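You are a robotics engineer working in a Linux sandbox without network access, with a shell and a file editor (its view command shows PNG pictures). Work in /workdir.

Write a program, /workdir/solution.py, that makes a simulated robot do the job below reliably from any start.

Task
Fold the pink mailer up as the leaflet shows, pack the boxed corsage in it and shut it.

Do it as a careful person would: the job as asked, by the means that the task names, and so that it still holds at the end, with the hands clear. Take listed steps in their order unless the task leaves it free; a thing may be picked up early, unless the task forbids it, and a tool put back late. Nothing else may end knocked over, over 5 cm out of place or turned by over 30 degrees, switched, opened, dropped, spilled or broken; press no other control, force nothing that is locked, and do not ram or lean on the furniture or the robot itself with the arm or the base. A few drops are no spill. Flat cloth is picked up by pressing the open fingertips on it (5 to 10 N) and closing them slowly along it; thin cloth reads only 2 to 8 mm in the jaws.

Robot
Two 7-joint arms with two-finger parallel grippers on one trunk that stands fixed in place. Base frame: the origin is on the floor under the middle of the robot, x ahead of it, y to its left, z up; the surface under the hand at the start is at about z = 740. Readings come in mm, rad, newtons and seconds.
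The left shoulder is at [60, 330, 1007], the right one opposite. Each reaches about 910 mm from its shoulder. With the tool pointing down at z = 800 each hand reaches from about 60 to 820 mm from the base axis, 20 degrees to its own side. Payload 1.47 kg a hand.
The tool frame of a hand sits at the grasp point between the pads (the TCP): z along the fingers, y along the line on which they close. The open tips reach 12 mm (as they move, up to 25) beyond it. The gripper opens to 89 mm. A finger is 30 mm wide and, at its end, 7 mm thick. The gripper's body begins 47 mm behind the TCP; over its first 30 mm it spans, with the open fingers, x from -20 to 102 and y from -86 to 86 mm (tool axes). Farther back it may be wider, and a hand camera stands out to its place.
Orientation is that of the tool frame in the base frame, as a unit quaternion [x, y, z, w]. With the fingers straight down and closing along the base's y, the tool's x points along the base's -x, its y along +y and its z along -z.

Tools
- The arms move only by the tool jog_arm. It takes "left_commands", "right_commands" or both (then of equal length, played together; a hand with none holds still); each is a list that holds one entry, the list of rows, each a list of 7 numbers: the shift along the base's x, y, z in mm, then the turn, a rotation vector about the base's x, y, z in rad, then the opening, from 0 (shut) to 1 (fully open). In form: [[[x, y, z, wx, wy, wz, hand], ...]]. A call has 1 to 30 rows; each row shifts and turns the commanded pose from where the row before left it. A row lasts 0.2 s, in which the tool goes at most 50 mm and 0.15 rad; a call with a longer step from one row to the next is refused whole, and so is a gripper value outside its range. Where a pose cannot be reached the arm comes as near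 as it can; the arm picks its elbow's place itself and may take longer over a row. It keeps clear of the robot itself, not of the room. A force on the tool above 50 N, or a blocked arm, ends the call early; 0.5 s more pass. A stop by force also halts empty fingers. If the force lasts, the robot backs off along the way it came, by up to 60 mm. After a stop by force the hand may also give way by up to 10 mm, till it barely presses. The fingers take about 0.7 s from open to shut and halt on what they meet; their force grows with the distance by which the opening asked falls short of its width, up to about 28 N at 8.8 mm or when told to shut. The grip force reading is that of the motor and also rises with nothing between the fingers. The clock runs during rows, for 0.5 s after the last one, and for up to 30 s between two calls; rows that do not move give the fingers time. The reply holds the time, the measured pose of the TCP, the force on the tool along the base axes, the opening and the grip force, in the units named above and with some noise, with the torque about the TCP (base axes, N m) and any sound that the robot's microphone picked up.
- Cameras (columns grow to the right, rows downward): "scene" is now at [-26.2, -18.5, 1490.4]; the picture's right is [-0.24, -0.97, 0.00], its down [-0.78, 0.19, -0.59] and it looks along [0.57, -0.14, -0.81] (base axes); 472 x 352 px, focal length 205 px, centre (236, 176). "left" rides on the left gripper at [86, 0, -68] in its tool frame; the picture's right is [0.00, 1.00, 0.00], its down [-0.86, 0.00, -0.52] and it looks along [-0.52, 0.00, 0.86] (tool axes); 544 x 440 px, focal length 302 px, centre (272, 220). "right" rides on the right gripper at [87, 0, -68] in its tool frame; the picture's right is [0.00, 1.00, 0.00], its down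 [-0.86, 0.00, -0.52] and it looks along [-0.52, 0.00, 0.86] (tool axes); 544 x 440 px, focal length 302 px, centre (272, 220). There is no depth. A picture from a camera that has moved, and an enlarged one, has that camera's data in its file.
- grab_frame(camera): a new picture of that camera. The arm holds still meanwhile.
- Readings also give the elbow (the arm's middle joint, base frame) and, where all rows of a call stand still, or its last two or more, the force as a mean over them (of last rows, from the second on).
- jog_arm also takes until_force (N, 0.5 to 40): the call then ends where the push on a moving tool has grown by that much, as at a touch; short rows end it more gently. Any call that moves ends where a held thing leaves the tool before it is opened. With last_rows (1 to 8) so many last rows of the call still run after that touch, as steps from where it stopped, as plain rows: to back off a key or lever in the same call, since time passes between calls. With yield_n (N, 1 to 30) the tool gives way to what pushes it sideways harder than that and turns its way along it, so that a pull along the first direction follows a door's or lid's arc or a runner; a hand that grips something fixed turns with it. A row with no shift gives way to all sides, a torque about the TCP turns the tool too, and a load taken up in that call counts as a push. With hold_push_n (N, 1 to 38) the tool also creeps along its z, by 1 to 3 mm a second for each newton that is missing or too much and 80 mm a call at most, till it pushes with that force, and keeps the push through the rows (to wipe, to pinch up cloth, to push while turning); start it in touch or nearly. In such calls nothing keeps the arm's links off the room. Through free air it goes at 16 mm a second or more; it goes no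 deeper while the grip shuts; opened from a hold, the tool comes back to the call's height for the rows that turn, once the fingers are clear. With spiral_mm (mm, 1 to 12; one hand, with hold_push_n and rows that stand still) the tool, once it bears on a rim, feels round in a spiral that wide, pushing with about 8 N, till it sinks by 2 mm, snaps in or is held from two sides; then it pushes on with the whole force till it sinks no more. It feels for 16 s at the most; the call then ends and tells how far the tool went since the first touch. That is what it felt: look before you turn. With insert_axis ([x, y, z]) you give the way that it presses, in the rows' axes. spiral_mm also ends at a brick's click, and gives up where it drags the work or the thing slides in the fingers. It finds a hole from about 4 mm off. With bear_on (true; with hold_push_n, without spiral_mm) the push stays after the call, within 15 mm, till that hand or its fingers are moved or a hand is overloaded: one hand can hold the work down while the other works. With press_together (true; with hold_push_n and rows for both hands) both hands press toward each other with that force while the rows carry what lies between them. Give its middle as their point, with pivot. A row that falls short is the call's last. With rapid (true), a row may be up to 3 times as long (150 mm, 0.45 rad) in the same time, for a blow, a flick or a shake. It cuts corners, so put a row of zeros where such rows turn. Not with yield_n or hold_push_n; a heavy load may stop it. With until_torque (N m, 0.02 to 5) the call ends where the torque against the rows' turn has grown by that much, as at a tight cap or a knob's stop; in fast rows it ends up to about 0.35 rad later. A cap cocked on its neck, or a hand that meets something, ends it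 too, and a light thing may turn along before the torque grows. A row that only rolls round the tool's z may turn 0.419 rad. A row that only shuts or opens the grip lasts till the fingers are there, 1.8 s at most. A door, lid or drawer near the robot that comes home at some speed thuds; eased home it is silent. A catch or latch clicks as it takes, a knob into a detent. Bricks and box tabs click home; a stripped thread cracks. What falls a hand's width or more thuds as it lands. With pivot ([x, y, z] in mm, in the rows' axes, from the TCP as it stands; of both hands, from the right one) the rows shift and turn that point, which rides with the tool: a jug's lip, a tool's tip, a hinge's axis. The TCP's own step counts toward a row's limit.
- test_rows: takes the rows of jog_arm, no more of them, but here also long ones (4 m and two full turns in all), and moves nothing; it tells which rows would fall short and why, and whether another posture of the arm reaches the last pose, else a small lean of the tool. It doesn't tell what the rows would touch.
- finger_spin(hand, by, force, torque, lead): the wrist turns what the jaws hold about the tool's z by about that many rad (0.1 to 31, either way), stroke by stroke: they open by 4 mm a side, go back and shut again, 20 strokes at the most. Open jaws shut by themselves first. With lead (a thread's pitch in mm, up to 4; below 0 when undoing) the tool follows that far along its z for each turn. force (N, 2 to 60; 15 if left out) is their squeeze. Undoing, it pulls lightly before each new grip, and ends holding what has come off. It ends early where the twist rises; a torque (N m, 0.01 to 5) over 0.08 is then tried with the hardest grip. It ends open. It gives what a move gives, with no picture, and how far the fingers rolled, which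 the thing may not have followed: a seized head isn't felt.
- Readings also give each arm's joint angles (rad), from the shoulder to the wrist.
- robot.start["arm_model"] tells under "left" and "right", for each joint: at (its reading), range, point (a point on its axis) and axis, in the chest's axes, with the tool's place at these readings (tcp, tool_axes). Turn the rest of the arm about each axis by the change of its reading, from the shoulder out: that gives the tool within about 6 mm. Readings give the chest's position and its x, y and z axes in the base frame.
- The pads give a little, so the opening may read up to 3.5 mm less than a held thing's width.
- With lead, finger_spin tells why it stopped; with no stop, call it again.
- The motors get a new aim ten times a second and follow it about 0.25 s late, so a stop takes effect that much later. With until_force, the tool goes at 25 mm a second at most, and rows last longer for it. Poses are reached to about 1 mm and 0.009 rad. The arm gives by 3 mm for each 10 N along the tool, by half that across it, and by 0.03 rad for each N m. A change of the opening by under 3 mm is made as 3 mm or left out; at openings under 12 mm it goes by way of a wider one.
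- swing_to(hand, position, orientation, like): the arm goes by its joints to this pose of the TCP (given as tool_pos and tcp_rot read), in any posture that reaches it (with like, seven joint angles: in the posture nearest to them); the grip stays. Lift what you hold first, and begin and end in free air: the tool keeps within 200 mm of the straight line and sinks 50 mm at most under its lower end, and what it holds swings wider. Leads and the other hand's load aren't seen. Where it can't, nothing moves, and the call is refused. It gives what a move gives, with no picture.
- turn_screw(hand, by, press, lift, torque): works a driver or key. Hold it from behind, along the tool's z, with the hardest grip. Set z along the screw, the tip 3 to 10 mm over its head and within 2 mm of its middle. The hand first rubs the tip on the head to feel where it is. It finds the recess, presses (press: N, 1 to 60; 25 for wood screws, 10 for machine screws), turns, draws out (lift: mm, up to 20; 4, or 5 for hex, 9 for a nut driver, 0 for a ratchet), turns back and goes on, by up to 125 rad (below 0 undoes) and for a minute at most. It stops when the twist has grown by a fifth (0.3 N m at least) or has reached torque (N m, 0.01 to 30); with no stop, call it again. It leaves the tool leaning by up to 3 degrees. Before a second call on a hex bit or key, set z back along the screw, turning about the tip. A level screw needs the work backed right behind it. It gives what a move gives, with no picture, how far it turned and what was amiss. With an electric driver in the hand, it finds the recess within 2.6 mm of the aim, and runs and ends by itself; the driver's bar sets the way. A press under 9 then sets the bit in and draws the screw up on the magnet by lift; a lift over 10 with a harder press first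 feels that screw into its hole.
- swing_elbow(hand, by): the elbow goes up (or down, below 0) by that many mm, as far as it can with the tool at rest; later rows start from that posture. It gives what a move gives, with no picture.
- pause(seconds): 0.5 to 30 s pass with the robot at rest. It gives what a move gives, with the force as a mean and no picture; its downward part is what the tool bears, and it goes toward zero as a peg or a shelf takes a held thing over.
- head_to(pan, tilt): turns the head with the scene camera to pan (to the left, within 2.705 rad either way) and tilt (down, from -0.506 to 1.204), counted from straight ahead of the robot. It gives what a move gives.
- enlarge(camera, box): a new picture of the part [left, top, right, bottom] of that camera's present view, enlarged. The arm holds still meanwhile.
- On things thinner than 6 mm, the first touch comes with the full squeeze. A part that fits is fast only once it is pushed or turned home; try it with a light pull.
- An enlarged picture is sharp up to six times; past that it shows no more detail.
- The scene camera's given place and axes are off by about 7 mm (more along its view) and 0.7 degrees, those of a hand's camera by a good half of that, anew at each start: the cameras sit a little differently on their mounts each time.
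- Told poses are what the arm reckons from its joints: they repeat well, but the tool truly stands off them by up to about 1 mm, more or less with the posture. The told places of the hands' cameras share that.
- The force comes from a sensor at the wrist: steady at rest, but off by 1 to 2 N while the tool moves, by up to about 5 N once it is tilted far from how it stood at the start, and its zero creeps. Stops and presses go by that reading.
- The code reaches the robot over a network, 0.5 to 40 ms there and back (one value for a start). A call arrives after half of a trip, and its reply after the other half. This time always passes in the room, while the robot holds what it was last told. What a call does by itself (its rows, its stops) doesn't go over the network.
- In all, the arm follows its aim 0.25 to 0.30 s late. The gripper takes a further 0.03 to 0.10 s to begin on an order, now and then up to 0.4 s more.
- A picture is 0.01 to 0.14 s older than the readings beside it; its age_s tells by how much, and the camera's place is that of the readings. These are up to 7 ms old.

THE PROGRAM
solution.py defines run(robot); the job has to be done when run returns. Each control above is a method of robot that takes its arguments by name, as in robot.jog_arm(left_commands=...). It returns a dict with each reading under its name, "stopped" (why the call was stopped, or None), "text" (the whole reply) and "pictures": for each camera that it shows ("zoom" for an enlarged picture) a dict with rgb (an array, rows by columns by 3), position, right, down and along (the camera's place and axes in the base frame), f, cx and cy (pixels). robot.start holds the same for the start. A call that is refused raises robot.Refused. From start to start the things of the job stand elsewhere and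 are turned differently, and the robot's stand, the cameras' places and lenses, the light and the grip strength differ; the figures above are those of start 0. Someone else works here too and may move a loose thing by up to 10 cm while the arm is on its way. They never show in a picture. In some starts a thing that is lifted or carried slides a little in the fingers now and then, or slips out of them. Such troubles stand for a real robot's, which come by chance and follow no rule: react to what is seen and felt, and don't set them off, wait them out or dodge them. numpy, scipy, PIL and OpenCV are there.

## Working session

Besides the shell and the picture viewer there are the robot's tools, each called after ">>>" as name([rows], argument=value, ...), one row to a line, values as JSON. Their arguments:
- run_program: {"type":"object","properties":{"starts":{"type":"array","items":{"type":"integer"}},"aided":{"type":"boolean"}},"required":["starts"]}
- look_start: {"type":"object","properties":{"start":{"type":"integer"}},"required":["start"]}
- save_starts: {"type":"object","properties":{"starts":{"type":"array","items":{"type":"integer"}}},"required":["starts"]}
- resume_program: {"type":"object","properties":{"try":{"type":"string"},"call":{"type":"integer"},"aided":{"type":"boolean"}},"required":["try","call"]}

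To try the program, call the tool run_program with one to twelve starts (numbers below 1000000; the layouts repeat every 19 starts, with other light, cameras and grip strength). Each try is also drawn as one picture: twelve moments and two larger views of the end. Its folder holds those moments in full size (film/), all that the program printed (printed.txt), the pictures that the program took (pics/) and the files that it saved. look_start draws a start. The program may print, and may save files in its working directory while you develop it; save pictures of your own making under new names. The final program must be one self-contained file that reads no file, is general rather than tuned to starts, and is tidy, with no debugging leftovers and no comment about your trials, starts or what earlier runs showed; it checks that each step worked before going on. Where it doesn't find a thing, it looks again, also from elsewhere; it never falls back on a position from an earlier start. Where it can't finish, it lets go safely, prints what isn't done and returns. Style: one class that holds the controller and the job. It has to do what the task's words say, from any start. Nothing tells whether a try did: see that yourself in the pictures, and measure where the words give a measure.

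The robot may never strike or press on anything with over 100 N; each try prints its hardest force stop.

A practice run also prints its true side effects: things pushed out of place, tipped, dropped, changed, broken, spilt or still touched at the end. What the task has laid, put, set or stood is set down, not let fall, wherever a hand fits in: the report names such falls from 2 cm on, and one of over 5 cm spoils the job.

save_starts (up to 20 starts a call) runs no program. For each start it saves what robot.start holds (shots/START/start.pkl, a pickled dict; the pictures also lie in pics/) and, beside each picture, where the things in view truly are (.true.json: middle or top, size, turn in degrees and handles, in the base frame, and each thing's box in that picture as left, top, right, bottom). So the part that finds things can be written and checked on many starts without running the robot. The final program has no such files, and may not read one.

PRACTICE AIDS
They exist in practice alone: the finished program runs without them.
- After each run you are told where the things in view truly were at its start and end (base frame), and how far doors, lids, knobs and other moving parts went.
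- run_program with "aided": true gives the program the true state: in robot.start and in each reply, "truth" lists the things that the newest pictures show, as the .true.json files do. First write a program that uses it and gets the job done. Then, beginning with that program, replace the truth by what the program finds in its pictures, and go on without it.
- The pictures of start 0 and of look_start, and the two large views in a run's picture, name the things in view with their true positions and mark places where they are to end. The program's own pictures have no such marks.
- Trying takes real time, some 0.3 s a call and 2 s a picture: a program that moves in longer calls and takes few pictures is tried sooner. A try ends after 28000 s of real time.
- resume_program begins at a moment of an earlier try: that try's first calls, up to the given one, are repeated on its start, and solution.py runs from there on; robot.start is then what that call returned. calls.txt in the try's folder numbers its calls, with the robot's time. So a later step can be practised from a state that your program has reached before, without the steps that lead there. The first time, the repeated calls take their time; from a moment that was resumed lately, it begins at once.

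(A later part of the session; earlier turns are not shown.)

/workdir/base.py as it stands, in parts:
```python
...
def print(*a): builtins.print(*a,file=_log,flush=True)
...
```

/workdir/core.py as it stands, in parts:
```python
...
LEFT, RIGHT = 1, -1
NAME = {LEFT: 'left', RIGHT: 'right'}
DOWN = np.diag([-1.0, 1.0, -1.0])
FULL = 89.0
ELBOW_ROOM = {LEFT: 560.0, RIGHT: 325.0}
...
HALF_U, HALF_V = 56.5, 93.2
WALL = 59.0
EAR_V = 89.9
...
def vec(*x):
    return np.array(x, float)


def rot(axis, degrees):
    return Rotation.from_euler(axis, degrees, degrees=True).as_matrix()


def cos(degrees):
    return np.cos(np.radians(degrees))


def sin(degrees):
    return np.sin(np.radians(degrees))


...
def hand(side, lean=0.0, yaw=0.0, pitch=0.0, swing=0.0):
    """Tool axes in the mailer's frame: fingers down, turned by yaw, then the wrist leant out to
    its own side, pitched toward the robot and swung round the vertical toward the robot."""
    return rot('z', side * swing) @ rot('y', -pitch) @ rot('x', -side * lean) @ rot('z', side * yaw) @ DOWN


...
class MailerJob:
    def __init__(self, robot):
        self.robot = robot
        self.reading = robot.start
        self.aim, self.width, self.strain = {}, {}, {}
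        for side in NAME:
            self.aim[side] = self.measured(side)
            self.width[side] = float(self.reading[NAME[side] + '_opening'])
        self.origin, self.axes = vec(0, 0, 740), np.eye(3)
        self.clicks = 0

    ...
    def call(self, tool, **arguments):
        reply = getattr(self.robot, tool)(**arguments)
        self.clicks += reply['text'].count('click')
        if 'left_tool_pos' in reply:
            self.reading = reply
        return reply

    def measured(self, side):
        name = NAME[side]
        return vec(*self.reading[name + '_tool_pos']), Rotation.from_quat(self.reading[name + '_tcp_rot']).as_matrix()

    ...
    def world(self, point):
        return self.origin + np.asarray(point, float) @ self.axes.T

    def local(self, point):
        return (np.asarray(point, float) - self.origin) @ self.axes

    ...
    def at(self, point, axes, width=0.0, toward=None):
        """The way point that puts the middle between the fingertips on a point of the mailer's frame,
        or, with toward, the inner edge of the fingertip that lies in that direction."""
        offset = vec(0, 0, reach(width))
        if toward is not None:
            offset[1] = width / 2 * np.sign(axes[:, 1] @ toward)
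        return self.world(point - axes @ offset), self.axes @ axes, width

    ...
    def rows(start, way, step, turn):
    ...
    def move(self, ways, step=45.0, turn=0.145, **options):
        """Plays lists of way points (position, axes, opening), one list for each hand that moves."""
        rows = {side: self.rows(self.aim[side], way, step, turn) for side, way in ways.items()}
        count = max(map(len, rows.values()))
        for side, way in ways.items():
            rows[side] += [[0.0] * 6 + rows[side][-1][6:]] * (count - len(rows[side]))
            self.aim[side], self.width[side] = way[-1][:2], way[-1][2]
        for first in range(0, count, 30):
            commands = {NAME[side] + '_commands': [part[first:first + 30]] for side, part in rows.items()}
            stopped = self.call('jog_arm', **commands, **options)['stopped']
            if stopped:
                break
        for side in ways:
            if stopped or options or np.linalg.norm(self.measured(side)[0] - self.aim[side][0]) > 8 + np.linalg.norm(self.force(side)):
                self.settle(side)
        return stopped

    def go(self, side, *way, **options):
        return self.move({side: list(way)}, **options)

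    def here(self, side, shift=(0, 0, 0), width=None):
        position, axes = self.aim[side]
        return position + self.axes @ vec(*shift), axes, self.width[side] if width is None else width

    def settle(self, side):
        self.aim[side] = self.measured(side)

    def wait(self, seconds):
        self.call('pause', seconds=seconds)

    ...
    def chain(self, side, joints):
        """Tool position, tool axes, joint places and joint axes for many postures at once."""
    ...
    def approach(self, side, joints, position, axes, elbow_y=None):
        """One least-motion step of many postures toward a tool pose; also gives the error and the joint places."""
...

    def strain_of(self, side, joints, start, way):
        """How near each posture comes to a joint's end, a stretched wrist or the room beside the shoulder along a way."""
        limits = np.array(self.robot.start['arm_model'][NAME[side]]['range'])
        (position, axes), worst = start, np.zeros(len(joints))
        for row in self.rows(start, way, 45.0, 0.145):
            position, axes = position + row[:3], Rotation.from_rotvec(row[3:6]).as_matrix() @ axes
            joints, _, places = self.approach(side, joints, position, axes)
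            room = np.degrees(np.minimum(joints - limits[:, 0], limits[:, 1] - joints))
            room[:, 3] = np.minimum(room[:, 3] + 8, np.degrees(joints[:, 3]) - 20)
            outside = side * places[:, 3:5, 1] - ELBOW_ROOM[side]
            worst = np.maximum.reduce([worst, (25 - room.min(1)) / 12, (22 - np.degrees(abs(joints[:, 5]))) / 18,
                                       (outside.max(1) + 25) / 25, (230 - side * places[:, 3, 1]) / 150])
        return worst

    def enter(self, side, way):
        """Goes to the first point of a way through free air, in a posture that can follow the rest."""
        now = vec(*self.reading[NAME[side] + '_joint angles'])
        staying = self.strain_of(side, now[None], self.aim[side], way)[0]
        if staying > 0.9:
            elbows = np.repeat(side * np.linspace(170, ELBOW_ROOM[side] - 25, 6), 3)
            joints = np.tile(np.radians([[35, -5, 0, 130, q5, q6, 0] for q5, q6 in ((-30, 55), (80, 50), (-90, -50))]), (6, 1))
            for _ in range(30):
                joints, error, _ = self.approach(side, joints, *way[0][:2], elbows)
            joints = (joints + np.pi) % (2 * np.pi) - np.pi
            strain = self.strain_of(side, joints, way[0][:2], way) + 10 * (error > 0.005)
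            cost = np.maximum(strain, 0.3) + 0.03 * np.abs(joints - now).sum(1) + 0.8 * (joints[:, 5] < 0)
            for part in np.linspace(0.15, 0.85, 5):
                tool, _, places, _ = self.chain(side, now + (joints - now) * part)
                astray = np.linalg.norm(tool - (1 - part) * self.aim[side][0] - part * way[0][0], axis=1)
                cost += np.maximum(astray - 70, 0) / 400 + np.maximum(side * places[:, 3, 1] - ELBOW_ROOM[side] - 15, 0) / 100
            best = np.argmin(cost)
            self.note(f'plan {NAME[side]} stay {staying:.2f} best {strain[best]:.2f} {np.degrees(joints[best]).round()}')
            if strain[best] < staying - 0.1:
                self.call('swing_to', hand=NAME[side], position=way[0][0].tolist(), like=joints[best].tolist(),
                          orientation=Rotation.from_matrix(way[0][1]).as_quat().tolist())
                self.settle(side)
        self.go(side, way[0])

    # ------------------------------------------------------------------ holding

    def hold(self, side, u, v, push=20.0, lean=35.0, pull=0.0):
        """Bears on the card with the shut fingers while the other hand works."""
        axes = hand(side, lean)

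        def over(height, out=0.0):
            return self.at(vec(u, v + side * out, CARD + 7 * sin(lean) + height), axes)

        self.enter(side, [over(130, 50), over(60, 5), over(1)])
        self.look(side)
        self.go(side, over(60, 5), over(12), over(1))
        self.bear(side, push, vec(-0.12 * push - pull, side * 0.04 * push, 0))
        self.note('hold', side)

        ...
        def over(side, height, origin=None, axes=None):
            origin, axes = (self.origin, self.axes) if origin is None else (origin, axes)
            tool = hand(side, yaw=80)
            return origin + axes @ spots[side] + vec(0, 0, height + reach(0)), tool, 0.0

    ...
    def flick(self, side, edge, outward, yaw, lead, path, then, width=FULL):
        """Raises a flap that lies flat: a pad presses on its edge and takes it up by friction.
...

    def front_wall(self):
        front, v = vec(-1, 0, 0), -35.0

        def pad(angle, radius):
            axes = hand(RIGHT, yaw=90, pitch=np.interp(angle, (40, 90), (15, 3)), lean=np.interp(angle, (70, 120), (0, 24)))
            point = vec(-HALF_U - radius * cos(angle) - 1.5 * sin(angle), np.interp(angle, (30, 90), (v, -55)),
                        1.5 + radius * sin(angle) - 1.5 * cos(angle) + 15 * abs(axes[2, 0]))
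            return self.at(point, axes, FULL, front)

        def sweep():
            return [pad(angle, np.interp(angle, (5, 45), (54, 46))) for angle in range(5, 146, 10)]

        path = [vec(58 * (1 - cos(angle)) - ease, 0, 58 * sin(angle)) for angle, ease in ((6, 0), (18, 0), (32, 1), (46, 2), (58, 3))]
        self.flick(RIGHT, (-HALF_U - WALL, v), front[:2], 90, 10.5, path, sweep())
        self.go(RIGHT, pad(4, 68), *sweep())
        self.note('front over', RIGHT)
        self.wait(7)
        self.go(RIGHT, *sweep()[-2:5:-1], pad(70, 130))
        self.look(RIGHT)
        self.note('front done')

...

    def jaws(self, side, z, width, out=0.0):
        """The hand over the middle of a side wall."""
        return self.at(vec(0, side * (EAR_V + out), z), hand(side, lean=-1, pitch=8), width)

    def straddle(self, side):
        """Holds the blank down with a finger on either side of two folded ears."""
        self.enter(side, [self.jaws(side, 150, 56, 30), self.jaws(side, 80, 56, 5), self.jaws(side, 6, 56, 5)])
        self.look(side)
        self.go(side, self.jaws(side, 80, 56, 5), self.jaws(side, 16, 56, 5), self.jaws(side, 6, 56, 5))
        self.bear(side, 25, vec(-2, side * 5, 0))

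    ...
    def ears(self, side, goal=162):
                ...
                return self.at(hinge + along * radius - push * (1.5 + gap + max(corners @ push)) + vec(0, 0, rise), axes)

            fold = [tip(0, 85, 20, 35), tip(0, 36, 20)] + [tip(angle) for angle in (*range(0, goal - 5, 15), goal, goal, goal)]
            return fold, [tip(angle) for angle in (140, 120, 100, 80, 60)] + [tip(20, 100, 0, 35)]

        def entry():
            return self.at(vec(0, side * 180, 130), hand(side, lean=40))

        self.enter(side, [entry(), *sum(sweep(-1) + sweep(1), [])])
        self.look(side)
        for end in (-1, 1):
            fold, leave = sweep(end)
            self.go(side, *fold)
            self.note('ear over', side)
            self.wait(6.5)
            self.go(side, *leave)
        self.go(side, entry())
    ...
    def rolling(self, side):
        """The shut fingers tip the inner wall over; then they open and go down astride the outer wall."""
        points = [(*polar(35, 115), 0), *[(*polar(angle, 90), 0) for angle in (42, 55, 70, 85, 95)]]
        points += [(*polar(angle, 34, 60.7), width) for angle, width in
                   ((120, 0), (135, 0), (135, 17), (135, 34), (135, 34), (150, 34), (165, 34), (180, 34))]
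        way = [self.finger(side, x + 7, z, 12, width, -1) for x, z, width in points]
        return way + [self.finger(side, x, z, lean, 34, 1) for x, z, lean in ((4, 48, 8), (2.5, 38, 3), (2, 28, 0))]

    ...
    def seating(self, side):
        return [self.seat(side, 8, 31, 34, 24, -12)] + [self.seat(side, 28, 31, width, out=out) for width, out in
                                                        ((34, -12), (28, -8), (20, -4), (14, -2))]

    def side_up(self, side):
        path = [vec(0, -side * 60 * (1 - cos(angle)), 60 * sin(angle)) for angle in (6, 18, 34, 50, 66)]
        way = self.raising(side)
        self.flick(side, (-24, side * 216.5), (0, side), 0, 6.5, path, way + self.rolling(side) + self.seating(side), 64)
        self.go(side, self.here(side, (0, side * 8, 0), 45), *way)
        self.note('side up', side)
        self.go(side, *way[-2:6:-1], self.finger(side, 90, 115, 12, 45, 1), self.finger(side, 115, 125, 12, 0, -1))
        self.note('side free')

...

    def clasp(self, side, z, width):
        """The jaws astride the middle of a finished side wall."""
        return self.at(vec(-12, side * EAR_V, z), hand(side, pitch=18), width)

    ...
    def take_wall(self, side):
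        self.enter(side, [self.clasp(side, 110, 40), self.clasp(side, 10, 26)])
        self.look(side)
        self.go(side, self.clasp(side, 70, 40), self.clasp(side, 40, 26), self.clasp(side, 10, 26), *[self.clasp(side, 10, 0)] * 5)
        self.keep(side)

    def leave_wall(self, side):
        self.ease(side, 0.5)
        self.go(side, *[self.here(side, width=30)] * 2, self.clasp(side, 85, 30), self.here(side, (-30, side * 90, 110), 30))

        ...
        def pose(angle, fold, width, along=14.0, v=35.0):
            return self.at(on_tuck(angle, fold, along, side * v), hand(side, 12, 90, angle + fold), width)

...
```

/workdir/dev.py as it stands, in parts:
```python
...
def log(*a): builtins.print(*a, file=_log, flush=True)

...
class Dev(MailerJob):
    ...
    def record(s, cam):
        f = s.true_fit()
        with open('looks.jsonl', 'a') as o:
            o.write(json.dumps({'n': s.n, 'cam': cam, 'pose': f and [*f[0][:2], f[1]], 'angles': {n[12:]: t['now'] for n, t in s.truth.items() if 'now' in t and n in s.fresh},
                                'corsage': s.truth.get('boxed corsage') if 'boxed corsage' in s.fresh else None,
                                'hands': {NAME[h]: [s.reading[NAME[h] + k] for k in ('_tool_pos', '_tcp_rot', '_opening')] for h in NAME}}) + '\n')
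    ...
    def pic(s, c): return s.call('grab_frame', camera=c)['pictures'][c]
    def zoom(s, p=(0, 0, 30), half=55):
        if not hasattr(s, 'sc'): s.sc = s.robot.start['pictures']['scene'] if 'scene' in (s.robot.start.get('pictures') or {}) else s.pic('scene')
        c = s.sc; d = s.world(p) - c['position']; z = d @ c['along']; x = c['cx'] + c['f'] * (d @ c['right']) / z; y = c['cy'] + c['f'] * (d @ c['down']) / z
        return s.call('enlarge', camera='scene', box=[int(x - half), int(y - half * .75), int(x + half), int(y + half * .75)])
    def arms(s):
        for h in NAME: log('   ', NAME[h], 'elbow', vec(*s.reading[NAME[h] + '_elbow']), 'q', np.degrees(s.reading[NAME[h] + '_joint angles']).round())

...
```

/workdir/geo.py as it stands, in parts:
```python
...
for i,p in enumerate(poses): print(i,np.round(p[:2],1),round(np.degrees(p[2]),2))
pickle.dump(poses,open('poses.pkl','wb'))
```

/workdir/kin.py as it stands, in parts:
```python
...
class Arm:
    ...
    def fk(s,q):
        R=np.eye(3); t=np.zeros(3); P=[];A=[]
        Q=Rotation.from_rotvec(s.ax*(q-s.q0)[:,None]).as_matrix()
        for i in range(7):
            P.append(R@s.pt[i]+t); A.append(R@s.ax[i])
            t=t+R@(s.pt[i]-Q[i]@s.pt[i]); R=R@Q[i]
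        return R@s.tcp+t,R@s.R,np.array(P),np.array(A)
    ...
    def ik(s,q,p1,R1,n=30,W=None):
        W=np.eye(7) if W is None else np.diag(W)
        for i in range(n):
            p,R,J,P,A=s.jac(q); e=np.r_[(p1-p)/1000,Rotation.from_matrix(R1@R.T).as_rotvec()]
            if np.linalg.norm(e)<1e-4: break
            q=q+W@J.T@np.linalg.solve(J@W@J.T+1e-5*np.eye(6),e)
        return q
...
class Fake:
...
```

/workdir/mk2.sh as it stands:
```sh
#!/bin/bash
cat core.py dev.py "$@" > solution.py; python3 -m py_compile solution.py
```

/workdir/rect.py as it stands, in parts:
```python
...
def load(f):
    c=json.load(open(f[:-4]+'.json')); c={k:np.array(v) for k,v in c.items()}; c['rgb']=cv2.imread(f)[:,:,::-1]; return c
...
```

```bash
cd /workdir && cp core.py core_v2.py
python3 - <<'E'
import re
s=open('core.py').read()
a=s.index("    def strain_of("); b=s.index("    # ------------------------------------------------------------------ holding")
s=s[:a]+'''    def cramp(self, side, joints, places):
        """How near postures are to a joint's end, the other arm or the room beside the shoulder; 1 is too near."""
        limits = np.array(self.robot.start['arm_model'][NAME[side]]['range'])
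        room = np.degrees(np.minimum(joints - limits[:, 0], limits[:, 1] - joints))
        room[:, 3] = np.minimum(room[:, 3] + 8, np.degrees(joints[:, 3]) - 20)
        outside = side * places[:, 3:5, 1].T - np.array([[ELBOW_ROOM[side]], [ELBOW_ROOM[side] + 25]])
        return np.maximum.reduce([(30 - room.min(1)) / 20, (outside.max(0) + 50) / 50, (260 - side * places[:, 3, 1]) / 200])

    def strain_of(self, side, joints, start, way):
        """The worst cramp or haste of the joints that each posture leads to along a way."""
        (position, axes), worst = start, np.zeros(len(joints))
        for row in self.rows(start, way, 45.0, 0.145):
            position, axes = position + row[:3], Rotation.from_rotvec(row[3:6]).as_matrix() @ axes
            before, (joints, _, places) = joints, self.approach(side, joints, position, axes)
            worst = np.maximum.reduce([worst, self.cramp(side, before, places), np.abs(joints - before).max(1) / 0.39])
        return worst

    def postures(self, side, position, axes):
        """Postures all round the elbow's circle that put the tool in this pose."""
        seeds = np.radians([[q1, q2, q3, 130, q5, q6, 0] for q1, q2, q3 in ((35, -5, 0), (-30, 20, 60), (90, 20, -60), (90, -30, -90))
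                            for q5, q6 in ((-30, 55), (80, 50), (-90, 50), (-90, -50))])
        elbows = side * np.linspace(100, ELBOW_ROOM[side] - 15, 8)
        joints = np.tile(seeds, (len(elbows), 1))
        for _ in range(30):
            joints, error, _ = self.approach(side, joints, position, axes, np.repeat(elbows, len(seeds)))
        joints = (joints[error < 0.003] + np.pi) % (2 * np.pi) - np.pi
        return joints[np.unique(joints.round(1), axis=0, return_index=True)[1]]

    def enter(self, side, way):
        """Goes to the first point of a way through free air, in a posture that can follow the rest."""
        now = vec(*self.reading[NAME[side] + '_joint angles'])
        staying = self.strain_of(side, now[None], self.aim[side], way)[0]
        joints = self.postures(side, *way[0][:2]) if staying > 0.75 else []
        if len(joints):
            strain = self.strain_of(side, joints, way[0][:2], way)
            detour = np.zeros(len(joints))
            for part in np.linspace(0.1, 0.9, 9):
                tool, _, places, _ = self.chain(side, now + (joints - now) * part)
                astray = tool - (1 - part) * self.aim[side][0] - part * way[0][0]
                room = max(ELBOW_ROOM[side], side * self.reading[NAME[side] + '_elbow'][1])
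                detour = np.maximum.reduce([detour, (np.linalg.norm(astray, axis=1) - 50) / 100, (-astray[:, 2] - 15) / 30,
                                            (side * places[:, 3:5, 1].T - room).max(0) / 20])
            cost = np.maximum(strain, 0.5) + 0.02 * np.abs(joints - now).sum(1) + 0.3 * (joints[:, 5] < 0) + detour
            best = np.argmin(cost)
            self.note(f'plan {NAME[side]} stay {staying:.2f} best {strain[best]:.2f}+{detour[best]:.2f} {np.degrees(joints[best]).round()}')
            if cost[best] < staying:
                self.call('swing_to', hand=NAME[side], position=way[0][0].tolist(), like=joints[best].tolist(),
                          orientation=Rotation.from_matrix(way[0][1]).as_quat().tolist())
                self.settle(side)
        self.go(side, way[0])

'''+s[b:]
a=s.index("    def front_wall("); b=s.index("    def jaws(")
s=s[:a]+'''    def front_wall(self, side):
        front = vec(-1, 0, 0)

        def pad(angle, radius):
            axes = hand(side, yaw=90, pitch=np.interp(angle, (40, 90), (15, 3)), lean=np.interp(angle, (70, 120), (0, 24)))
            point = vec(-HALF_U - radius * cos(angle) - 1.5 * sin(angle), side * np.interp(angle, (30, 90), (35, 55)),
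                        1.5 + radius * sin(angle) - 1.5 * cos(angle) + 15 * abs(axes[2, 0]))
            return self.at(point, axes, FULL, front)

        def sweep():
            return [pad(angle, np.interp(angle, (5, 45), (54, 46))) for angle in range(5, 146, 10)]

        def leave():
            return [*sweep()[-2:5:-1], pad(70, 130), self.at(vec(-40, side * 170, 140), hand(side, yaw=90), FULL)]

        path = [vec(58 * (1 - cos(angle)) - ease, 0, 58 * sin(angle)) for angle, ease in ((6, 0), (18, 0), (32, 1), (46, 2), (58, 3))]
        self.flick(side, (-HALF_U - WALL, side * 35), front[:2], 90, 10.5, path, sweep() + leave())
        self.go(side, pad(4, 68), *sweep())
        self.note('front over', side)
        self.wait(7)
        self.go(side, *leave())
        self.look(side)
        self.note('front done')

    def back_wall(self, side):
        back = vec(1, 0, 0)

        def pad(angle, radius):
            axes = hand(side, yaw=95, pitch=np.interp(angle, (30, 70), (-10, 0)))
            return self.at(vec(HALF_U + radius * cos(angle), side * 108, radius * sin(angle)), axes, FULL, back)

        def sweep():
            return [pad(angle, np.interp(angle, (2, 20, 60), (156, 147, 136))) for angle in (2, 5, 10, *range(20, 61, 10), 72)]

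        def leave():
            return [pad(55, 138), pad(40, 150), pad(30, 200), pad(45, 270)]

        path = [vec(-156 * (1 - cos(angle)), 0, 156 * sin(angle)) for angle in (2, 7, 15, 24, 33, 42)]
        self.flick(side, (211.0, side * 107.3), (0.97, side * 0.242), 104, 6.0, path, sweep() + leave())
        self.go(side, pad(2, 168), *sweep())
        self.note('back up', side)
        self.wait(2)
        self.go(side, *leave())
        self.look(side)
        self.note('back free')

    def back_over(self, side):
        def pad(angle, out=0.0, up=0.0):
            inward = max(angle, 90)
            point = vec(HALF_U + 221 * cos(angle) - 20 * cos(inward) + out, side * np.interp(angle, (30, 90), (45, 10)),
                        221 * sin(angle) - 20 * sin(inward) + up)
            return self.at(point, hand(side, np.interp(angle, (30, 100), (14, 0)), 90), FULL, vec(1, 0, 0))

        def sweep():
            return [pad(angle) for angle in range(30, 151, 10)]

        def leave():
            return [*sweep()[-2:3:-1], pad(70, 0, 65), self.at(vec(20, side * 200, 240), hand(side, 15, 80), 0)]

        self.enter(side, [pad(27, 5, 80), pad(27, 10), *sweep(), *leave()])
        self.look(side)
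        self.go(side, pad(27, 12, 40), pad(27, 10), *sweep())
        self.note('back over', side)
        self.wait(7)
        self.go(side, *leave())
        self.look(side)
        self.note('back done')

'''+s[b:]
open('core.py','w').write(s)
E
cat > k5.py <<'E'
# offline posture check of the real steps
from kin import *
import sys, pickle
POSES=pickle.load(open('poses.pkl','rb'))
def segdist(a,b,c,d):
    t=np.linspace(0,1,8)[:,None]; P=a+(b-a)*t; Q=c+(d-c)*t
    return np.linalg.norm(P[:,None]-Q[None],axis=2).min()
class S(MailerJob):
    V=False
    def __init__(s,i=3):
        MailerJob.__init__(s,Fake(i)); s.reading=dict(s.reading); s.arm={h:Arm(s.robot.start,h) for h in NAME}; s.q={h:s.arm[h].q0 for h in NAME}; s.tr={}; s.sw=''; s.rowsn=0; s.lid=-5; s.bad=0; s.sk={}; s.out=[]
        for h in NAME: s.upd(h)
    def upd(s,h):
        p,R,P,A=s.arm[h].fk(s.q[h]); n=NAME[h]; s.reading.update({n+'_tool_pos':p,n+'_tcp_rot':Rotation.from_matrix(R).as_quat(),n+'_joint angles':s.q[h],n+'_elbow':P[3]})
        s.sk[h]=[P[3],P[4],p-R[:,2]*200,p-R[:,2]*60]; return P
    def gap(s):
        a,b=s.sk[LEFT],s.sk[RIGHT]
        return min(segdist(a[i],a[i+1],b[k],b[k+1]) for i in range(3) for k in range(3))
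    def look(s,*a,**k): pass
    def fine(s,*a): pass
    def note(s,t,*a):
        if t.startswith('plan'): s.sw+=' ['+t.split('[')[0][5:].replace('stay ','').replace('best ','>')+']'
    def rec(s,h,dq=0):
        P=s.upd(h); s.tr.setdefault(h,[]).append(np.r_[np.degrees(s.q[h]),h*P[3][1],h*P[4][1],np.degrees(dq),s.gap()])
    def call(s,tool,**k):
        if tool=='swing_to':
            h=LEFT if k['hand']=='left' else RIGHT; q1=np.array(k['like']); q0=s.q[h]
            s.sw+=f" swing(dq{np.abs(np.degrees(q1-q0)).max():.0f})"
            for t in np.linspace(0,1,12): s.q[h]=q0+(q1-q0)*t; s.rec(h)
            return {'stopped':None}
        if tool=='jog_arm':
            s.rowsn+=len(next(iter(k.values()))[0])
            for h in NAME:
                for r in k.get(NAME[h]+'_commands',[[]])[0]:
                    s.reading[NAME[h]+'_opening']=r[6]*FULL
                    if any(r[:6]):
                        q0=s.q[h]; p,R,_,_=s.arm[h].fk(q0); s.q[h]=s.arm[h].ik(q0,p+r[:3],Rotation.from_rotvec(r[3:6]).as_matrix()@R,n=5)
                        s.rec(h,np.abs(s.q[h]-q0).max())
        return {'stopped':None}
    def do(s,name,*a,**k):
        s.tr={}; s.sw=''; s.rowsn=0; getattr(s,name)(*a,**k)
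        for h,t in s.tr.items():
            t=np.array(t); why=''.join(c for c,b in zip('4LEWSG6r',(t[:,3].max()>177,np.abs(t[:,[0,2,4,6]]).max()>169,h==RIGHT and t[:,7].max()>max(330,t[0,7]+3),h==RIGHT and t[:,8].max()>355,t[:,9].max()>25,t[:,10].min()<135,t[:,5].min()<-88,t[:,3].min()<28)) if b)
            s.bad+=bool(why)
            if why: s.out.append(f'{name}{NAME[h][0].upper()}:{why}')
            if s.V and (why or s.V>1): print(f"{why:3s}{name:10s}{NAME[h][0]} rows{s.rowsn:3d} q4 {t[:,3].min():.0f}..{t[:,3].max():.0f} q6 {t[:,5].min():.0f}..{t[:,5].max():.0f} q7 {t[:,6].min():.0f}..{t[:,6].max():.0f} |q135|<{np.abs(t[:,[0,2,4]]).max():.0f} elb {t[:,7].min():.0f}..{t[:,7].max():.0f} wr<{t[:,8].max():.0f} dq{t[:,9].max():.0f} gap{t[:,10].min():.0f}",s.sw)
    def place(s,x,y,a): s.origin=vec(x,y,740); s.axes=rot('z',a)
E
cat > k6.py <<'E'
from k5 import *
for w in (RIGHT,LEFT):
  for y in (110,150,190):
    for x in (307,345,385,425,467):
        j=S(); j.place(x,y,0)
        j.do('drag',x,y); 
        for st in [('hold',-w,22,-w*30,35,35,3),('front_wall',w),('back_wall',w),('let_up',-w),('hold',-w,0,-w*135,20,40),('back_over',w)]: j.do(*st)
        print(NAME[w],x,y,*j.out,flush=True)
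E
time python3 k6.py
```

```text
right 307 110 dragR:E front_wallR:G
right 345 110 front_wallR:G
right 385 110 front_wallR:G
right 425 110 front_wallR:G
right 467 110 front_wallR:G back_wallR:Sr back_overR:r
right 307 150 front_wallR:G
right 345 150 front_wallR:G
right 385 150 front_wallR:G
right 425 150 front_wallR:G back_wallR:Sr back_overR:r
right 467 150 front_wallR:G back_wallR:r back_overR:r
right 307 190 front_wallR:G
right 345 190 front_wallR:G
right 385 190 front_wallR:G
right 425 190 front_wallR:G back_wallR:Sr back_overR:r
right 467 190 front_wallR:G back_wallR:Sr back_overR:Sr
left 307 110 dragR:E front_wallL:G
left 345 110 front_wallL:G
left 385 110 front_wallL:G
left 425 110 front_wallL:SG let_upR:LS holdR:E
left 467 110 front_wallL:SG
left 307 150 front_wallL:4G let_upR:L holdR:L back_overL:4
left 345 150 front_wallL:G let_upR:L holdR:L
left 385 150 front_wallL:G let_upR:LES holdR:L
left 425 150 front_wallL:G
left 467 150 holdR:L front_wallL:SG let_upR:L holdR:L
left 307 190 holdR:L front_wallL:4G let_upR:L holdR:L back_overL:4
left 345 190 front_wallL:4G let_upR:ES
left 385 190 front_wallL:G let_upR:ES
left 425 190 front_wallL:G let_upR:L holdR:L
left 467 190 holdR:L front_wallL:SG let_upR:L holdR:L
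real	0m10.274s
user	0m10.371s
sys	0m0.032s
```

```bash
cd /workdir && python3 - <<'E'
s=open('core.py').read()
s=s.replace("self.enter(side, [over(130, 50), over(60, 5), over(1)])","self.enter(side, [over(130, 50), over(60, 5), over(1), over(70), over(140, 90)])")
s=s.replace("self.enter(side, [entry(), *sum(sweep(-1) + sweep(1), [])])","self.enter(side, [entry(), *sum(sweep(-1) + sweep(1), []), entry()])")
s=s.replace("self.enter(side, [self.jaws(side, 150, 56, 30), self.jaws(side, 80, 56, 5), self.jaws(side, 6, 56, 5)])","self.enter(side, [self.jaws(side, 150, 56, 30), self.jaws(side, 80, 56, 5), self.jaws(side, 6, 56, 5), self.jaws(side, 130, 30, 70)])")
s=s.replace("way + self.rolling(side) + self.seating(side), 64)","way + self.rolling(side) + self.seating(side) + [self.clasp(side, 10, 0), self.clasp(side, 110, 0)], 64)")
s=s.replace("self.enter(side, [self.clasp(side, 110, 40), self.clasp(side, 10, 26)])","self.enter(side, [self.clasp(side, 110, 40), self.clasp(side, 10, 26), self.clasp(side, 110, 30, 90)])")
s=s.replace('''    def clasp(self, side, z, width):''','''    def clasp(self, side, z, width, out=0.0):''').replace("vec(-12, side * EAR_V, z), hand(side, pitch=18)","vec(-12, side * (EAR_V + out), z), hand(side, pitch=18)")
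s=s.replace("self.clasp(side, 85, 30), self.here(side, (-30, side * 90, 110), 30))","self.clasp(side, 85, 30), self.clasp(side, 110, 30, 90))")
open('core.py','w').write(s)
E
cat > k6.py <<'E'
from k5 import *
R,L=RIGHT,LEFT
EDGE=[322,228,265,228,272,222,215,178,185,215,190,222,280,220,332,222,272,290,178]
CORS=[(683,-283),(538,-266),(577,-295),(502,-124),(622,-156),(498,-137),(480,-274),(470,-75),(490,-100),(541,-298),(477,-224),(565,-144),(613,-209),(503,-268),(650,-208),(578,-127),(611,-300),(587,-150),(436,-190)]
def whole(i,V=0,C=(410,125,0),Y=(190,20)):
    j=S(i); j.V=V; x,y,a=POSES[i]; j.place(x,y,np.degrees(a)); x=EDGE[i]+132; y=np.interp(x,(385,467),Y)
    for st in [('drag',x,y),('hold',L,22,30,35,35,3),('front_wall',R),('back_wall',R),('let_up',L),('hold',L,0,135,20,40),('back_over',R),('ears',R),('straddle',R),('let_up',L),('ears',L)][:7]: j.do(*st)
    for st in [('let_up',L),('hold',R,0,-135,20,40),('ears',L),('straddle',L),('let_up',R),('ears',R),('side_up',R),('pinch_ears',L),('side_over',R,True),('latch',R),('regrip',R),('free_ears',L),('carry',R,*C),('keep',R),('lid_back',L),
               ('side_up',L),('side_over',L,False),('latch',L),('regrip',L),('keep',L),('leave_wall',R),('tuck',R),('wing',R),('take_wall',R),('leave_wall',L),('wing',L),('leave_wall',R),('pack',R,CORS[i],-np.random.rand()*180),('steady',L),('shut',R)]:
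        if st[0]=='wing': j.lid=-24
        if st[0]=='tuck': j.lid=-15
        j.do(*st)
    print(i,round(x),round(y),*[o for o in j.out if o!='front_wallR:G'],flush=True)
if __name__=='__main__':
    for i in eval(sys.argv[1]): whole(i,*eval(sys.argv[2] if len(sys.argv)>2 else '()'))
E
time python3 k6.py 'range(19)'
```

```text
0 454 47 side_upR:L side_overR:LG side_overL:G latchR:LG regripR:LG free_earsL:G carryR:L keepR:L side_overL:G latchL:G leave_wallR:L tuckR:LG take_wallR:L leave_wallR:L packR:L shutR:E
1 360 190 back_overR:E side_upR:E lid_backL:S side_overL:S regripL:S leave_wallR:E wingR:S shutR:E
2 397 165 side_upR:S side_overR:S lid_backL:S side_overL:S regripL:S wingR:S shutR:E
3 360 190 dragR:E side_upR:E lid_backL:S side_overL:S regripL:S leave_wallR:E wingR:S
4 404 151 back_overR:E side_upR:E lid_backL:S side_overL:S regripL:S leave_wallR:E wingR:S leave_wallR:E shutR:E
5 354 190 side_upR:E latchR:G leave_wallR:E wingR:S leave_wallR:E shutR:E
6 347 190 dragR:W back_wallR:S side_upR:E lid_backL:S side_overL:S regripL:S wingR:S leave_wallR:E packR:E shutR:E
7 310 190 side_upR:ES side_overR:G latchR:G tuckR:S wingR:S
8 317 190 side_upR:ES side_overR:G latchR:G tuckR:S wingR:S
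9 347 190 side_upR:E lid_backL:S side_overL:S regripL:S wingR:S leave_wallR:E shutR:E
10 322 190 dragR:S back_overR:E side_upR:ES lid_backL:S side_overL:S regripL:S wingR:S leave_wallR:E packR:ES shutR:E
11 354 190 side_upR:E lid_backL:S side_overL:S regripL:S leave_wallR:E wingR:S leave_wallR:E
12 412 134 side_upR:E lid_backL:S side_overL:S regripL:S wingR:S leave_wallR:E
13 352 190 side_upR:E lid_backL:S side_overL:S regripL:S leave_wallR:E wingR:S leave_wallR:E shutR:E
14 464 26 dragR:S side_overR:L latchR:L regripR:L carryR:L keepR:L lid_backL:S side_overL:S regripL:S leave_wallR:L tuckR:L take_wallR:L leave_wallR:L packR:L
15 354 190 dragL:4 back_overR:E side_upR:E lid_backL:S side_overL:S regripL:S leave_wallR:E wingR:S leave_wallR:E
16 404 151 dragR:LW front_wallR:LG back_overR:E side_upR:E lid_backL:S side_overL:S regripL:S leave_wallR:E wingR:S leave_wallR:E shutR:E
17 422 113 side_upR:E lid_backL:S side_overL:S regripL:S wingR:S leave_wallR:E
18 310 190 dragL:4 back_overR:E side_upR:ES side_overR:G latchR:G tuckR:S wingR:S
real	0m26.722s
user	0m26.880s
sys	0m0.032s
```

```bash
cd /workdir && python3 k6.py '[1,7]' '(2,)'
```

```text
   drag      l rows 35 q4 124..168 q6 21..71 q7 -144..-69 |q135|<39 elb 315..387 wr<370 dq10 gap350  [right 3.61 >0.42+0.00 ] swing(dq65)
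   drag      r rows 35 q4 106..131 q6 33..87 q7 -148..-48 |q135|<100 elb 176..456 wr<291 dq7 gap328  [right 3.61 >0.42+0.00 ] swing(dq65)
   hold      l rows 14 q4 147..155 q6 41..67 q7 -100..148 |q135|<64 elb 321..361 wr<393 dq9 gap303  [left 3.13 >0.40+0.00 ] swing(dq248)
G  front_wallr rows 59 q4 109..131 q6 20..60 q7 -86..-28 |q135|<111 elb 116..295 wr<42 dq11 gap133 
   back_wall r rows 44 q4 52..131 q6 49..87 q7 -47..-31 |q135|<106 elb 168..295 wr<42 dq12 gap226  [right 0.83 >0.52+0.00 ] swing(dq68)
   let_up    l rows  8 q4 150..155 q6 42..66 q7 126..149 |q135|<62 elb 324..359 wr<434 dq8 gap285 
   hold      l rows 15 q4 143..151 q6 56..71 q7 112..141 |q135|<53 elb 343..362 wr<507 dq8 gap376 
E  back_over r rows 32 q4 62..127 q6 49..73 q7 -69..-11 |q135|<62 elb 185..333 wr<119 dq14 gap215 
   let_up    l rows  8 q4 140..151 q6 56..77 q7 113..132 |q135|<52 elb 344..366 wr<546 dq7 gap447 
   hold      r rows 14 q4 127..147 q6 19..57 q7 -69..160 |q135|<99 elb 261..333 wr<150 dq9 gap482  [right 4.16 >0.77+0.00 ] swing(dq229)
   ears      l rows 57 q4 132..156 q6 57..79 q7 99..134 |q135|<77 elb 327..369 wr<540 dq11 gap306 
   straddle  l rows 14 q4 145..168 q6 14..69 q7 -147..134 |q135|<53 elb 369..481 wr<502 dq12 gap284  [left 2.39 >0.61+0.00 ] swing(dq281)
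   let_up    r rows  8 q4 137..154 q6 19..46 q7 129..162 |q135|<98 elb 263..321 wr<191 dq9 gap287 
   ears      r rows 57 q4 124..154 q6 21..47 q7 107..162 |q135|<135 elb 222..321 wr<191 dq14 gap213  [right 0.93 >0.72+0.00 ] swing(dq14)
E  side_up   r rows 49 q4 123..152 q6 4..47 q7 -146..159 |q135|<91 elb 197..374 wr<144 dq15 gap155  [right 7.86 >0.70+0.00 ] swing(dq290)
   pinch_earsl rows  7 q4 167..168 q6 16..22 q7 -140..-139 |q135|<53 elb 381..402 wr<331 dq5 gap313 
   side_over r rows 59 q4 121..151 q6 13..31 q7 -135..-104 |q135|<119 elb 118..342 wr<132 dq12 gap170 
   side_over l rows 59 q4 167..168 q6 16..20 q7 -140..-139 |q135|<53 elb 379..392 wr<329 dq2 gap179 
   latch     r rows 46 q4 124..130 q6 13..26 q7 -107..-104 |q135|<120 elb 108..123 wr<-24 dq6 gap169 
   regrip    r rows 11 q4 127..129 q6 17..25 q7 -118..-108 |q135|<115 elb 137..163 wr<-27 dq6 gap179 
   free_ears l rows  9 q4 161..167 q6 24..56 q7 -152..-139 |q135|<51 elb 408..484 wr<381 dq9 gap182 
   carry     r rows  7 q4 128..134 q6 16..22 q7 -127..-119 |q135|<101 elb 150..166 wr<26 dq2 gap262 
   keep      r rows  8 q4 134..135 q6 16..16 q7 -127..-127 |q135|<95 elb 166..168 wr<29 dq0 gap314 
S  lid_back  l rows 17 q4 145..168 q6 1..56 q7 -157..-102 |q135|<67 elb 326..484 wr<381 dq31 gap151  [left 0.87 >0.81+0.00 ] swing(dq14)
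   side_up   l rows 49 q4 150..164 q6 9..58 q7 -166..-140 |q135|<102 elb 394..500 wr<413 dq17 gap156  [left 2.13 >1.04+0.00 ] swing(dq16)
S  side_over l rows 43 q4 152..163 q6 6..37 q7 -161..-32 |q135|<134 elb 307..493 wr<407 dq32 gap171 
   latch     l rows 46 q4 152..156 q6 12..21 q7 -59..-32 |q135|<135 elb 285..318 wr<258 dq16 gap161 
S  regrip    l rows 11 q4 154..162 q6 3..11 q7 -113..-54 |q135|<116 elb 320..357 wr<291 dq32 gap183 
   keep      l rows  8 q4 161..161 q6 3..3 q7 -105..-105 |q135|<67 elb 320..323 wr<291 dq0 gap184 
E  leave_wallr rows 10 q4 133..143 q6 17..38 q7 -127..-102 |q135|<115 elb 170..368 wr<129 dq16 gap183 
   tuck      r rows 36 q4 78..143 q6 16..74 q7 -102..47 |q135|<111 elb 223..368 wr<142 dq22 gap182  [right 1.85 >0.70+0.14 ] swing(dq115)
S  wing      r rows 32 q4 117..138 q6 15..83 q7 -129..-69 |q135|<96 elb 276..321 wr<323 dq27 gap260  [right 1.03 >0.45+0.40 ]
   take_wall r rows 33 q4 124..132 q6 22..80 q7 -138..-94 |q135|<79 elb 222..315 wr<304 dq11 gap183  [right 0.91 >1.03+0.21 ]
   leave_walll rows 10 q4 161..165 q6 5..38 q7 -138..-107 |q135|<64 elb 327..475 wr<356 dq12 gap183 
   wing      l rows 23 q4 107..165 q6 38..81 q7 -138..-110 |q135|<134 elb 475..550 wr<577 dq5 gap260  [left 1.18 >0.83+0.00 ] swing(dq86)
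   leave_wallr rows 10 q4 131..145 q6 23..32 q7 -117..-95 |q135|<47 elb 225..315 wr<123 dq5 gap374 
   pack      r rows 38 q4 101..145 q6 30..55 q7 -117..-45 |q135|<91 elb 122..315 wr<266 dq9 gap279  [right 0.87 >0.61+0.00 ] swing(dq52)
   steady    l rows 13 q4 116..145 q6 58..81 q7 -113..124 |q135|<133 elb 417..543 wr<573 dq7 gap184  [left 3.28 >0.26+0.31 ] swing(dq237)
E  shut      r rows 57 q4 69..134 q6 27..86 q7 -59..-23 |q135|<113 elb 139..348 wr<129 dq12 gap183 
   shut      l rows 57 q4 136..145 q6 59..98 q7 121..126 |q135|<134 elb 320..431 wr<513 dq8 gap188 
1 360 190 back_overR:E side_upR:E lid_backL:S side_overL:S regripL:S leave_wallR:E wingR:S shutR:E
   drag      l rows 29 q4 121..173 q6 24..90 q7 -148..-75 |q135|<63 elb 394..495 wr<391 dq14 gap360  [right 0.91 >0.70+0.00 ] swing(dq88)
   drag      r rows 29 q4 97..145 q6 26..79 q7 -150..-31 |q135|<46 elb 266..310 wr<126 dq10 gap359  [right 0.91 >0.70+0.00 ] swing(dq88)
   hold      l rows 14 q4 153..164 q6 40..77 q7 -85..141 |q135|<66 elb 291..452 wr<390 dq8 gap303  [left 1.56 >0.42+0.00 ] swing(dq226)
G  front_wallr rows 59 q4 113..137 q6 8..59 q7 -45..23 |q135|<56 elb 185..292 wr<40 dq13 gap133 
   back_wall r rows 49 q4 71..131 q6 49..82 q7 -33..-12 |q135|<52 elb 230..287 wr<31 dq10 gap226 
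   let_up    l rows  8 q4 156..164 q6 41..75 q7 124..141 |q135|<64 elb 282..324 wr<425 dq8 gap285 
   hold      l rows 15 q4 150..159 q6 52..76 q7 112..133 |q135|<47 elb 298..358 wr<503 dq8 gap376 
   back_over r rows 31 q4 71..133 q6 46..82 q7 -78..7 |q135|<54 elb 208..290 wr<107 dq15 gap223  [right 1.00 >0.74+0.00 ] swing(dq26)
   let_up    l rows  8 q4 146..159 q6 52..82 q7 113..126 |q135|<46 elb 319..356 wr<541 dq6 gap447 
   hold      r rows 14 q4 133..154 q6 60..70 q7 -78..158 |q135|<117 elb 124..290 wr<148 dq13 gap457  [right 4.65 >0.68+0.00 ] swing(dq237)
   ears      l rows 57 q4 141..164 q6 53..78 q7 100..127 |q135|<74 elb 319..385 wr<541 dq8 gap306 
   straddle  l rows 14 q4 151..174 q6 28..74 q7 127..157 |q135|<73 elb 164..322 wr<498 dq12 gap284  [left 1.27 >0.83+0.00 ] swing(dq49)
   let_up    r rows  8 q4 147..160 q6 58..70 q7 144..161 |q135|<117 elb 128..231 wr<190 dq14 gap287 
   ears      r rows 57 q4 129..160 q6 20..70 q7 94..161 |q135|<148 elb 231..310 wr<190 dq15 gap213  [right 1.03 >0.76+0.00 ] swing(dq33)
ES side_up   r rows 49 q4 127..156 q6 5..47 q7 -138..160 |q135|<79 elb 244..341 wr<144 dq36 gap143  [right 8.19 >0.70+0.00 ] swing(dq292)
   pinch_earsl rows  7 q4 174..174 q6 30..37 q7 149..153 |q135|<71 elb 193..199 wr<245 dq5 gap295 
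G  side_over r rows 59 q4 124..157 q6 13..43 q7 -135..-53 |q135|<72 elb 197..323 wr<120 dq12 gap135 
   side_over l rows 59 q4 174..174 q6 30..35 q7 150..152 |q135|<71 elb 195..199 wr<242 dq2 gap152 
G  latch     r rows 46 q4 122..128 q6 42..53 q7 -64..-53 |q135|<72 elb 182..205 wr<-37 dq6 gap133 
   regrip    r rows 11 q4 128..128 q6 34..39 q7 -78..-61 |q135|<64 elb 212..225 wr<-26 dq10 gap145 
   free_ears l rows  9 q4 169..174 q6 39..63 q7 147..158 |q135|<65 elb 159..193 wr<304 dq9 gap158 
   carry     r rows  7 q4 128..130 q6 27..33 q7 -87..-75 |q135|<51 elb 216..241 wr<41 dq3 gap261 
   keep      r rows  8 q4 130..131 q6 26..27 q7 -87..-87 |q135|<51 elb 241..243 wr<44 dq0 gap315 
   lid_back  l rows 19 q4 140..166 q6 17..60 q7 143..153 |q135|<87 elb 168..215 wr<294 dq19 gap151 
   side_up   l rows 49 q4 148..159 q6 46..75 q7 113..151 |q135|<95 elb 100..203 wr<330 dq12 gap155  [left 2.70 >0.87+0.00 ] swing(dq36)
   side_over l rows 43 q4 154..159 q6 27..58 q7 124..152 |q135|<122 elb 91..161 wr<322 dq13 gap143 
   latch     l rows 46 q4 155..158 q6 20..29 q7 127..136 |q135|<122 elb 76..92 wr<156 dq10 gap141 
   regrip    l rows 11 q4 158..159 q6 27..32 q7 133..148 |q135|<109 elb 110..140 wr<175 dq14 gap153 
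   keep      l rows  8 q4 158..158 q6 28..28 q7 142..143 |q135|<97 elb 133..134 wr<172 dq0 gap157 
   leave_wallr rows 10 q4 130..146 q6 27..34 q7 -121..-88 |q135|<50 elb 243..305 wr<120 dq7 gap156 
S  tuck      r rows 47 q4 78..141 q6 12..74 q7 -117..50 |q135|<106 elb 194..309 wr<144 dq26 gap172 
S  wing      r rows 32 q4 117..138 q6 14..90 q7 -130..-67 |q135|<101 elb 239..309 wr<322 dq27 gap260  [right 1.03 >0.45+0.39 ]
   take_wall r rows 33 q4 124..134 q6 19..87 q7 -140..-103 |q135|<83 elb 201..280 wr<304 dq11 gap156 
   leave_walll rows 10 q4 158..164 q6 29..43 q7 144..158 |q135|<96 elb 135..163 wr<261 dq13 gap160 
   wing      l rows 23 q4 107..164 q6 43..81 q7 -115..144 |q135|<74 elb 162..547 wr<577 dq5 gap249  [left 5.35 >0.83+0.30 ] swing(dq257)
   leave_wallr rows 10 q4 132..145 q6 19..31 q7 -114..-104 |q135|<67 elb 205..325 wr<124 dq5 gap374 
   pack      r rows 43 q4 102..145 q6 31..53 q7 -143..-35 |q135|<63 elb 159..325 wr<124 dq8 gap279  [right 1.00 >0.43+0.00 ] swing(dq29)
   steady    l rows 13 q4 116..145 q6 58..81 q7 -113..124 |q135|<75 elb 417..543 wr<573 dq7 gap184  [left 3.29 >0.26+0.31 ] swing(dq237)
   shut      r rows 57 q4 70..134 q6 32..81 q7 -57..-2 |q135|<79 elb 175..325 wr<123 dq12 gap184 
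   shut      l rows 57 q4 136..145 q6 59..98 q7 121..126 |q135|<81 elb 320..431 wr<513 dq8 gap188 
7 310 190 side_upR:ES side_overR:G latchR:G tuckR:S wingR:S
```

```bash
cd /workdir && cat > k7.py <<'E'
# best achievable strain of each segment, over box poses (exact ways by rehearsal)
from k5 import *
R,L=RIGHT,LEFT
class G(S):
    def __init__(s): S.__init__(s,3); s.seg=[]; s.cur={}; s.name=''
    def measured(s,h): return s.aim[h] if h in s.aim else S.measured(s,h)
    def call(s,*a,**k): return {'stopped':None}
    def move(s,ways,**k):
        for h,w in ways.items():
            if h in s.cur: s.cur[h]+=w
            s.aim[h],s.width[h]=w[-1][:2],w[-1][2]; s.reading[NAME[h]+'_opening']=w[-1][2]
    def enter(s,h,way):
        s.cur[h]=[]; s.seg.append((s.name+NAME[h][0].upper(),h,s.cur[h])); s.go(h,way[0])
    def do(s,n,*a): s.name=n; getattr(s,n)(*a)
SEQ=[('hold',R,0,-135,20,40),('ears',L),('straddle',L),('let_up',R),('ears',R),('side_up',R),('pinch_ears',L),('side_over',R,True),('latch',R),('regrip',R),('free_ears',L),('keep',R),('lid_back',L),
               ('side_up',L),('side_over',L,False),('latch',L),('regrip',L),('keep',L),('leave_wall',R),('tuck',R),('wing',R),('take_wall',R),('leave_wall',L),('wing',L),('leave_wall',R),('steady',L),('shut',R)]
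def scan(x,y,a,seq=SEQ):
    j=G(); j.place(x,y,a)
    for st in seq:
        if st[0]=='wing': j.lid=-24
        if st[0]=='tuck': j.lid=-15
        j.do(*st)
    out=[]
    for n,h,w in j.seg:
        q=j.postures(h,*w[0][:2]); st=j.strain_of(h,q,w[0][:2],w)+0.3*(q[:,5]<0) if len(q) else np.array([9]); out.append((n,st.min(),(st<0.9).sum()))
    return out
if __name__=='__main__':
    for k,p in enumerate(eval(sys.argv[1])):
        o=scan(*p)
        if not k: print(' '*16,*[f'{n[:7]+n[-1]:>9s}' for n,_,_ in o])
        print(f'{str(p):16s}',*[f'{v:6.2f}/{c:<2d}' for _,v,c in o],flush=True)
E
time python3 k7.py '[(x,y,0) for x in (400,430,460) for y in (100,140,180,220,260)]+[(430,y,a) for y in (140,200) for a in (-20,20)]'
```

```text
                    holdRR    earsLL  straddlL    earsRR  side_upR  lid_bacL  side_upL    tuckRR    wingRR  take_waR    wingLL  steadyLL    shutRR
(400, 100, 0)      0.64/12   0.42/9    0.37/7    0.77/4    1.01/0    0.70/2    1.03/0    0.71/4    0.94/0    0.58/6    0.24/10   0.30/8    0.68/4 
(400, 140, 0)      0.62/10   0.44/5    0.45/12   0.70/5    1.16/0    0.74/2    0.91/0    0.83/6    0.24/14   0.39/10   0.99/0    0.29/7    0.47/7 
(400, 180, 0)      0.62/9    0.40/7    0.69/16   0.72/5    1.03/0    0.86/2    0.95/0    0.81/4    0.24/14   0.26/11   1.79/0    0.35/9    0.63/5 
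(400, 220, 0)      0.62/6    0.62/4    0.66/14   0.80/10   0.61/1    0.91/0    1.00/0    0.70/4    0.25/13   0.32/8    2.58/0    1.14/0    9.00/0 
(400, 260, 0)      0.61/9    1.40/0    0.63/14   0.87/6    0.58/3    0.90/0    1.03/0    5.71/0    0.25/13   0.34/7    3.40/0    1.93/0    9.00/0 
(430, 100, 0)      0.57/12   0.49/12   0.55/8    0.73/4    1.11/0    0.65/2    0.95/0    0.71/4    0.95/0    0.49/6    0.25/10   0.27/12   0.49/6 
(430, 140, 0)      0.57/12   0.51/7    0.70/13   0.70/10   1.07/0    0.78/2    0.98/0    0.84/6    0.26/12   0.30/11   1.00/0    0.25/9    0.59/4 
(430, 180, 0)      0.56/10   0.35/11   0.59/14   0.74/10   0.78/1    0.90/2    1.01/0    0.82/2    0.25/13   0.26/12   1.81/0    0.36/8    1.03/0 
(430, 220, 0)      0.57/15   0.63/4    0.61/12   0.76/9    0.60/3    0.92/0    1.05/0    0.86/3    0.26/13   0.31/7    2.60/0    1.14/0    9.00/0 
(430, 260, 0)      0.58/11   1.40/0    0.61/13   0.82/4    0.59/2    0.88/2    1.03/0    1.66/0    0.27/10   0.32/7    3.41/0    1.93/0    9.00/0 
(460, 100, 0)      0.53/11   0.44/15   0.70/11   0.62/16   1.29/0    0.65/2    1.00/0    0.71/4    0.96/0    0.37/13   0.26/7    0.24/14   0.58/6 
(460, 140, 0)      0.52/13   0.35/11   0.70/10   0.61/13   1.07/0    0.79/2    1.02/0    0.84/5    0.27/12   0.24/11   1.03/0    0.22/11   0.99/0 
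(460, 180, 0)      0.54/19   0.34/9    0.57/14   0.66/10   0.64/2    0.90/2    1.03/0    0.83/2    0.27/11   0.24/11   1.83/0    0.37/10   9.00/0 
(460, 220, 0)      0.56/13   0.64/4    0.54/14   0.74/9    0.60/3    0.91/0    1.05/0    1.64/0    0.27/11   0.30/8    2.64/0    1.15/0    9.00/0 
(460, 260, 0)      0.60/11   1.41/0    0.55/14   0.85/4    0.59/2    0.84/2    1.03/0    5.21/0    0.28/10   0.31/6    3.44/0    1.94/0    9.00/0 
(430, 140, -20)    1.14/0    0.27/10   0.56/12   1.06/0    0.93/0    0.78/2    1.01/0    0.59/2    0.27/15   0.30/11   0.35/4    0.31/10   0.41/4 
(430, 140, 20)     0.23/14   0.57/6    0.36/10   0.41/11   1.11/0    0.97/0    0.85/2    1.63/0    0.39/10   0.29/5    0.84/3    0.49/9    1.03/0 
(430, 200, -20)    1.18/0    0.30/8    0.57/14   1.16/0    0.99/0    0.72/2    1.03/0    0.50/3    0.22/15   0.36/8    1.45/0    0.41/6    0.66/4 
(430, 200, 20)     0.37/13   0.39/6    0.37/13   0.42/10   1.18/0    0.94/0    1.02/0    9.00/0    0.44/11   0.26/7    2.01/0    0.51/6    9.00/0 
real	0m11.174s
user	0m11.310s
sys	0m0.048s
```

```bash
cd /workdir && cat > t4.py <<'E'
START=0
def main(j):
    log('t',time.strftime('%X'))
    j.call('head_to',pan=0.8,tilt=0.6); j.pic('scene')
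    pan,tilt=np.arctan2(160,450),np.arctan2(750,450)
    j.call('head_to',pan=0.12,tilt=1.0)
    def view(side,u,v,z,yaw):
        return j.world(vec(u,side*v,z+12)),hand(side,yaw=yaw),FULL
    for s in NAME: j.enter(s,[view(s,-30,200,240,10),view(s,0,200,220,80)])
    j.sc=j.pic('scene'); j.record('scene'); j.zoom((70,0,0),85); j.record('zoom')
    for s in NAME: j.look(s)
    for s in NAME:
        j.enter(s,[view(s,60,40,220,100),view(s,0,180,200,80)]); j.look(s)
        j.go(s,view(s,0,180,200,80)); j.look(s)
    j.pic('scene'); c=j.truth['boxed corsage']; j.record('scene')
    j.zoom(j.local(vec(*c['centre'])),35); j.record('zoom')
    a=(c['yaw']+180)%180-180
    j.enter(RIGHT,[(vec(*c['centre'][:2],740+145),rot('z',a)@DOWN,80)]); j.look(RIGHT)
    j.arms(); log('t',time.strftime('%X'))
E
./mk2.sh t4.py
```

```text
(no output)
```

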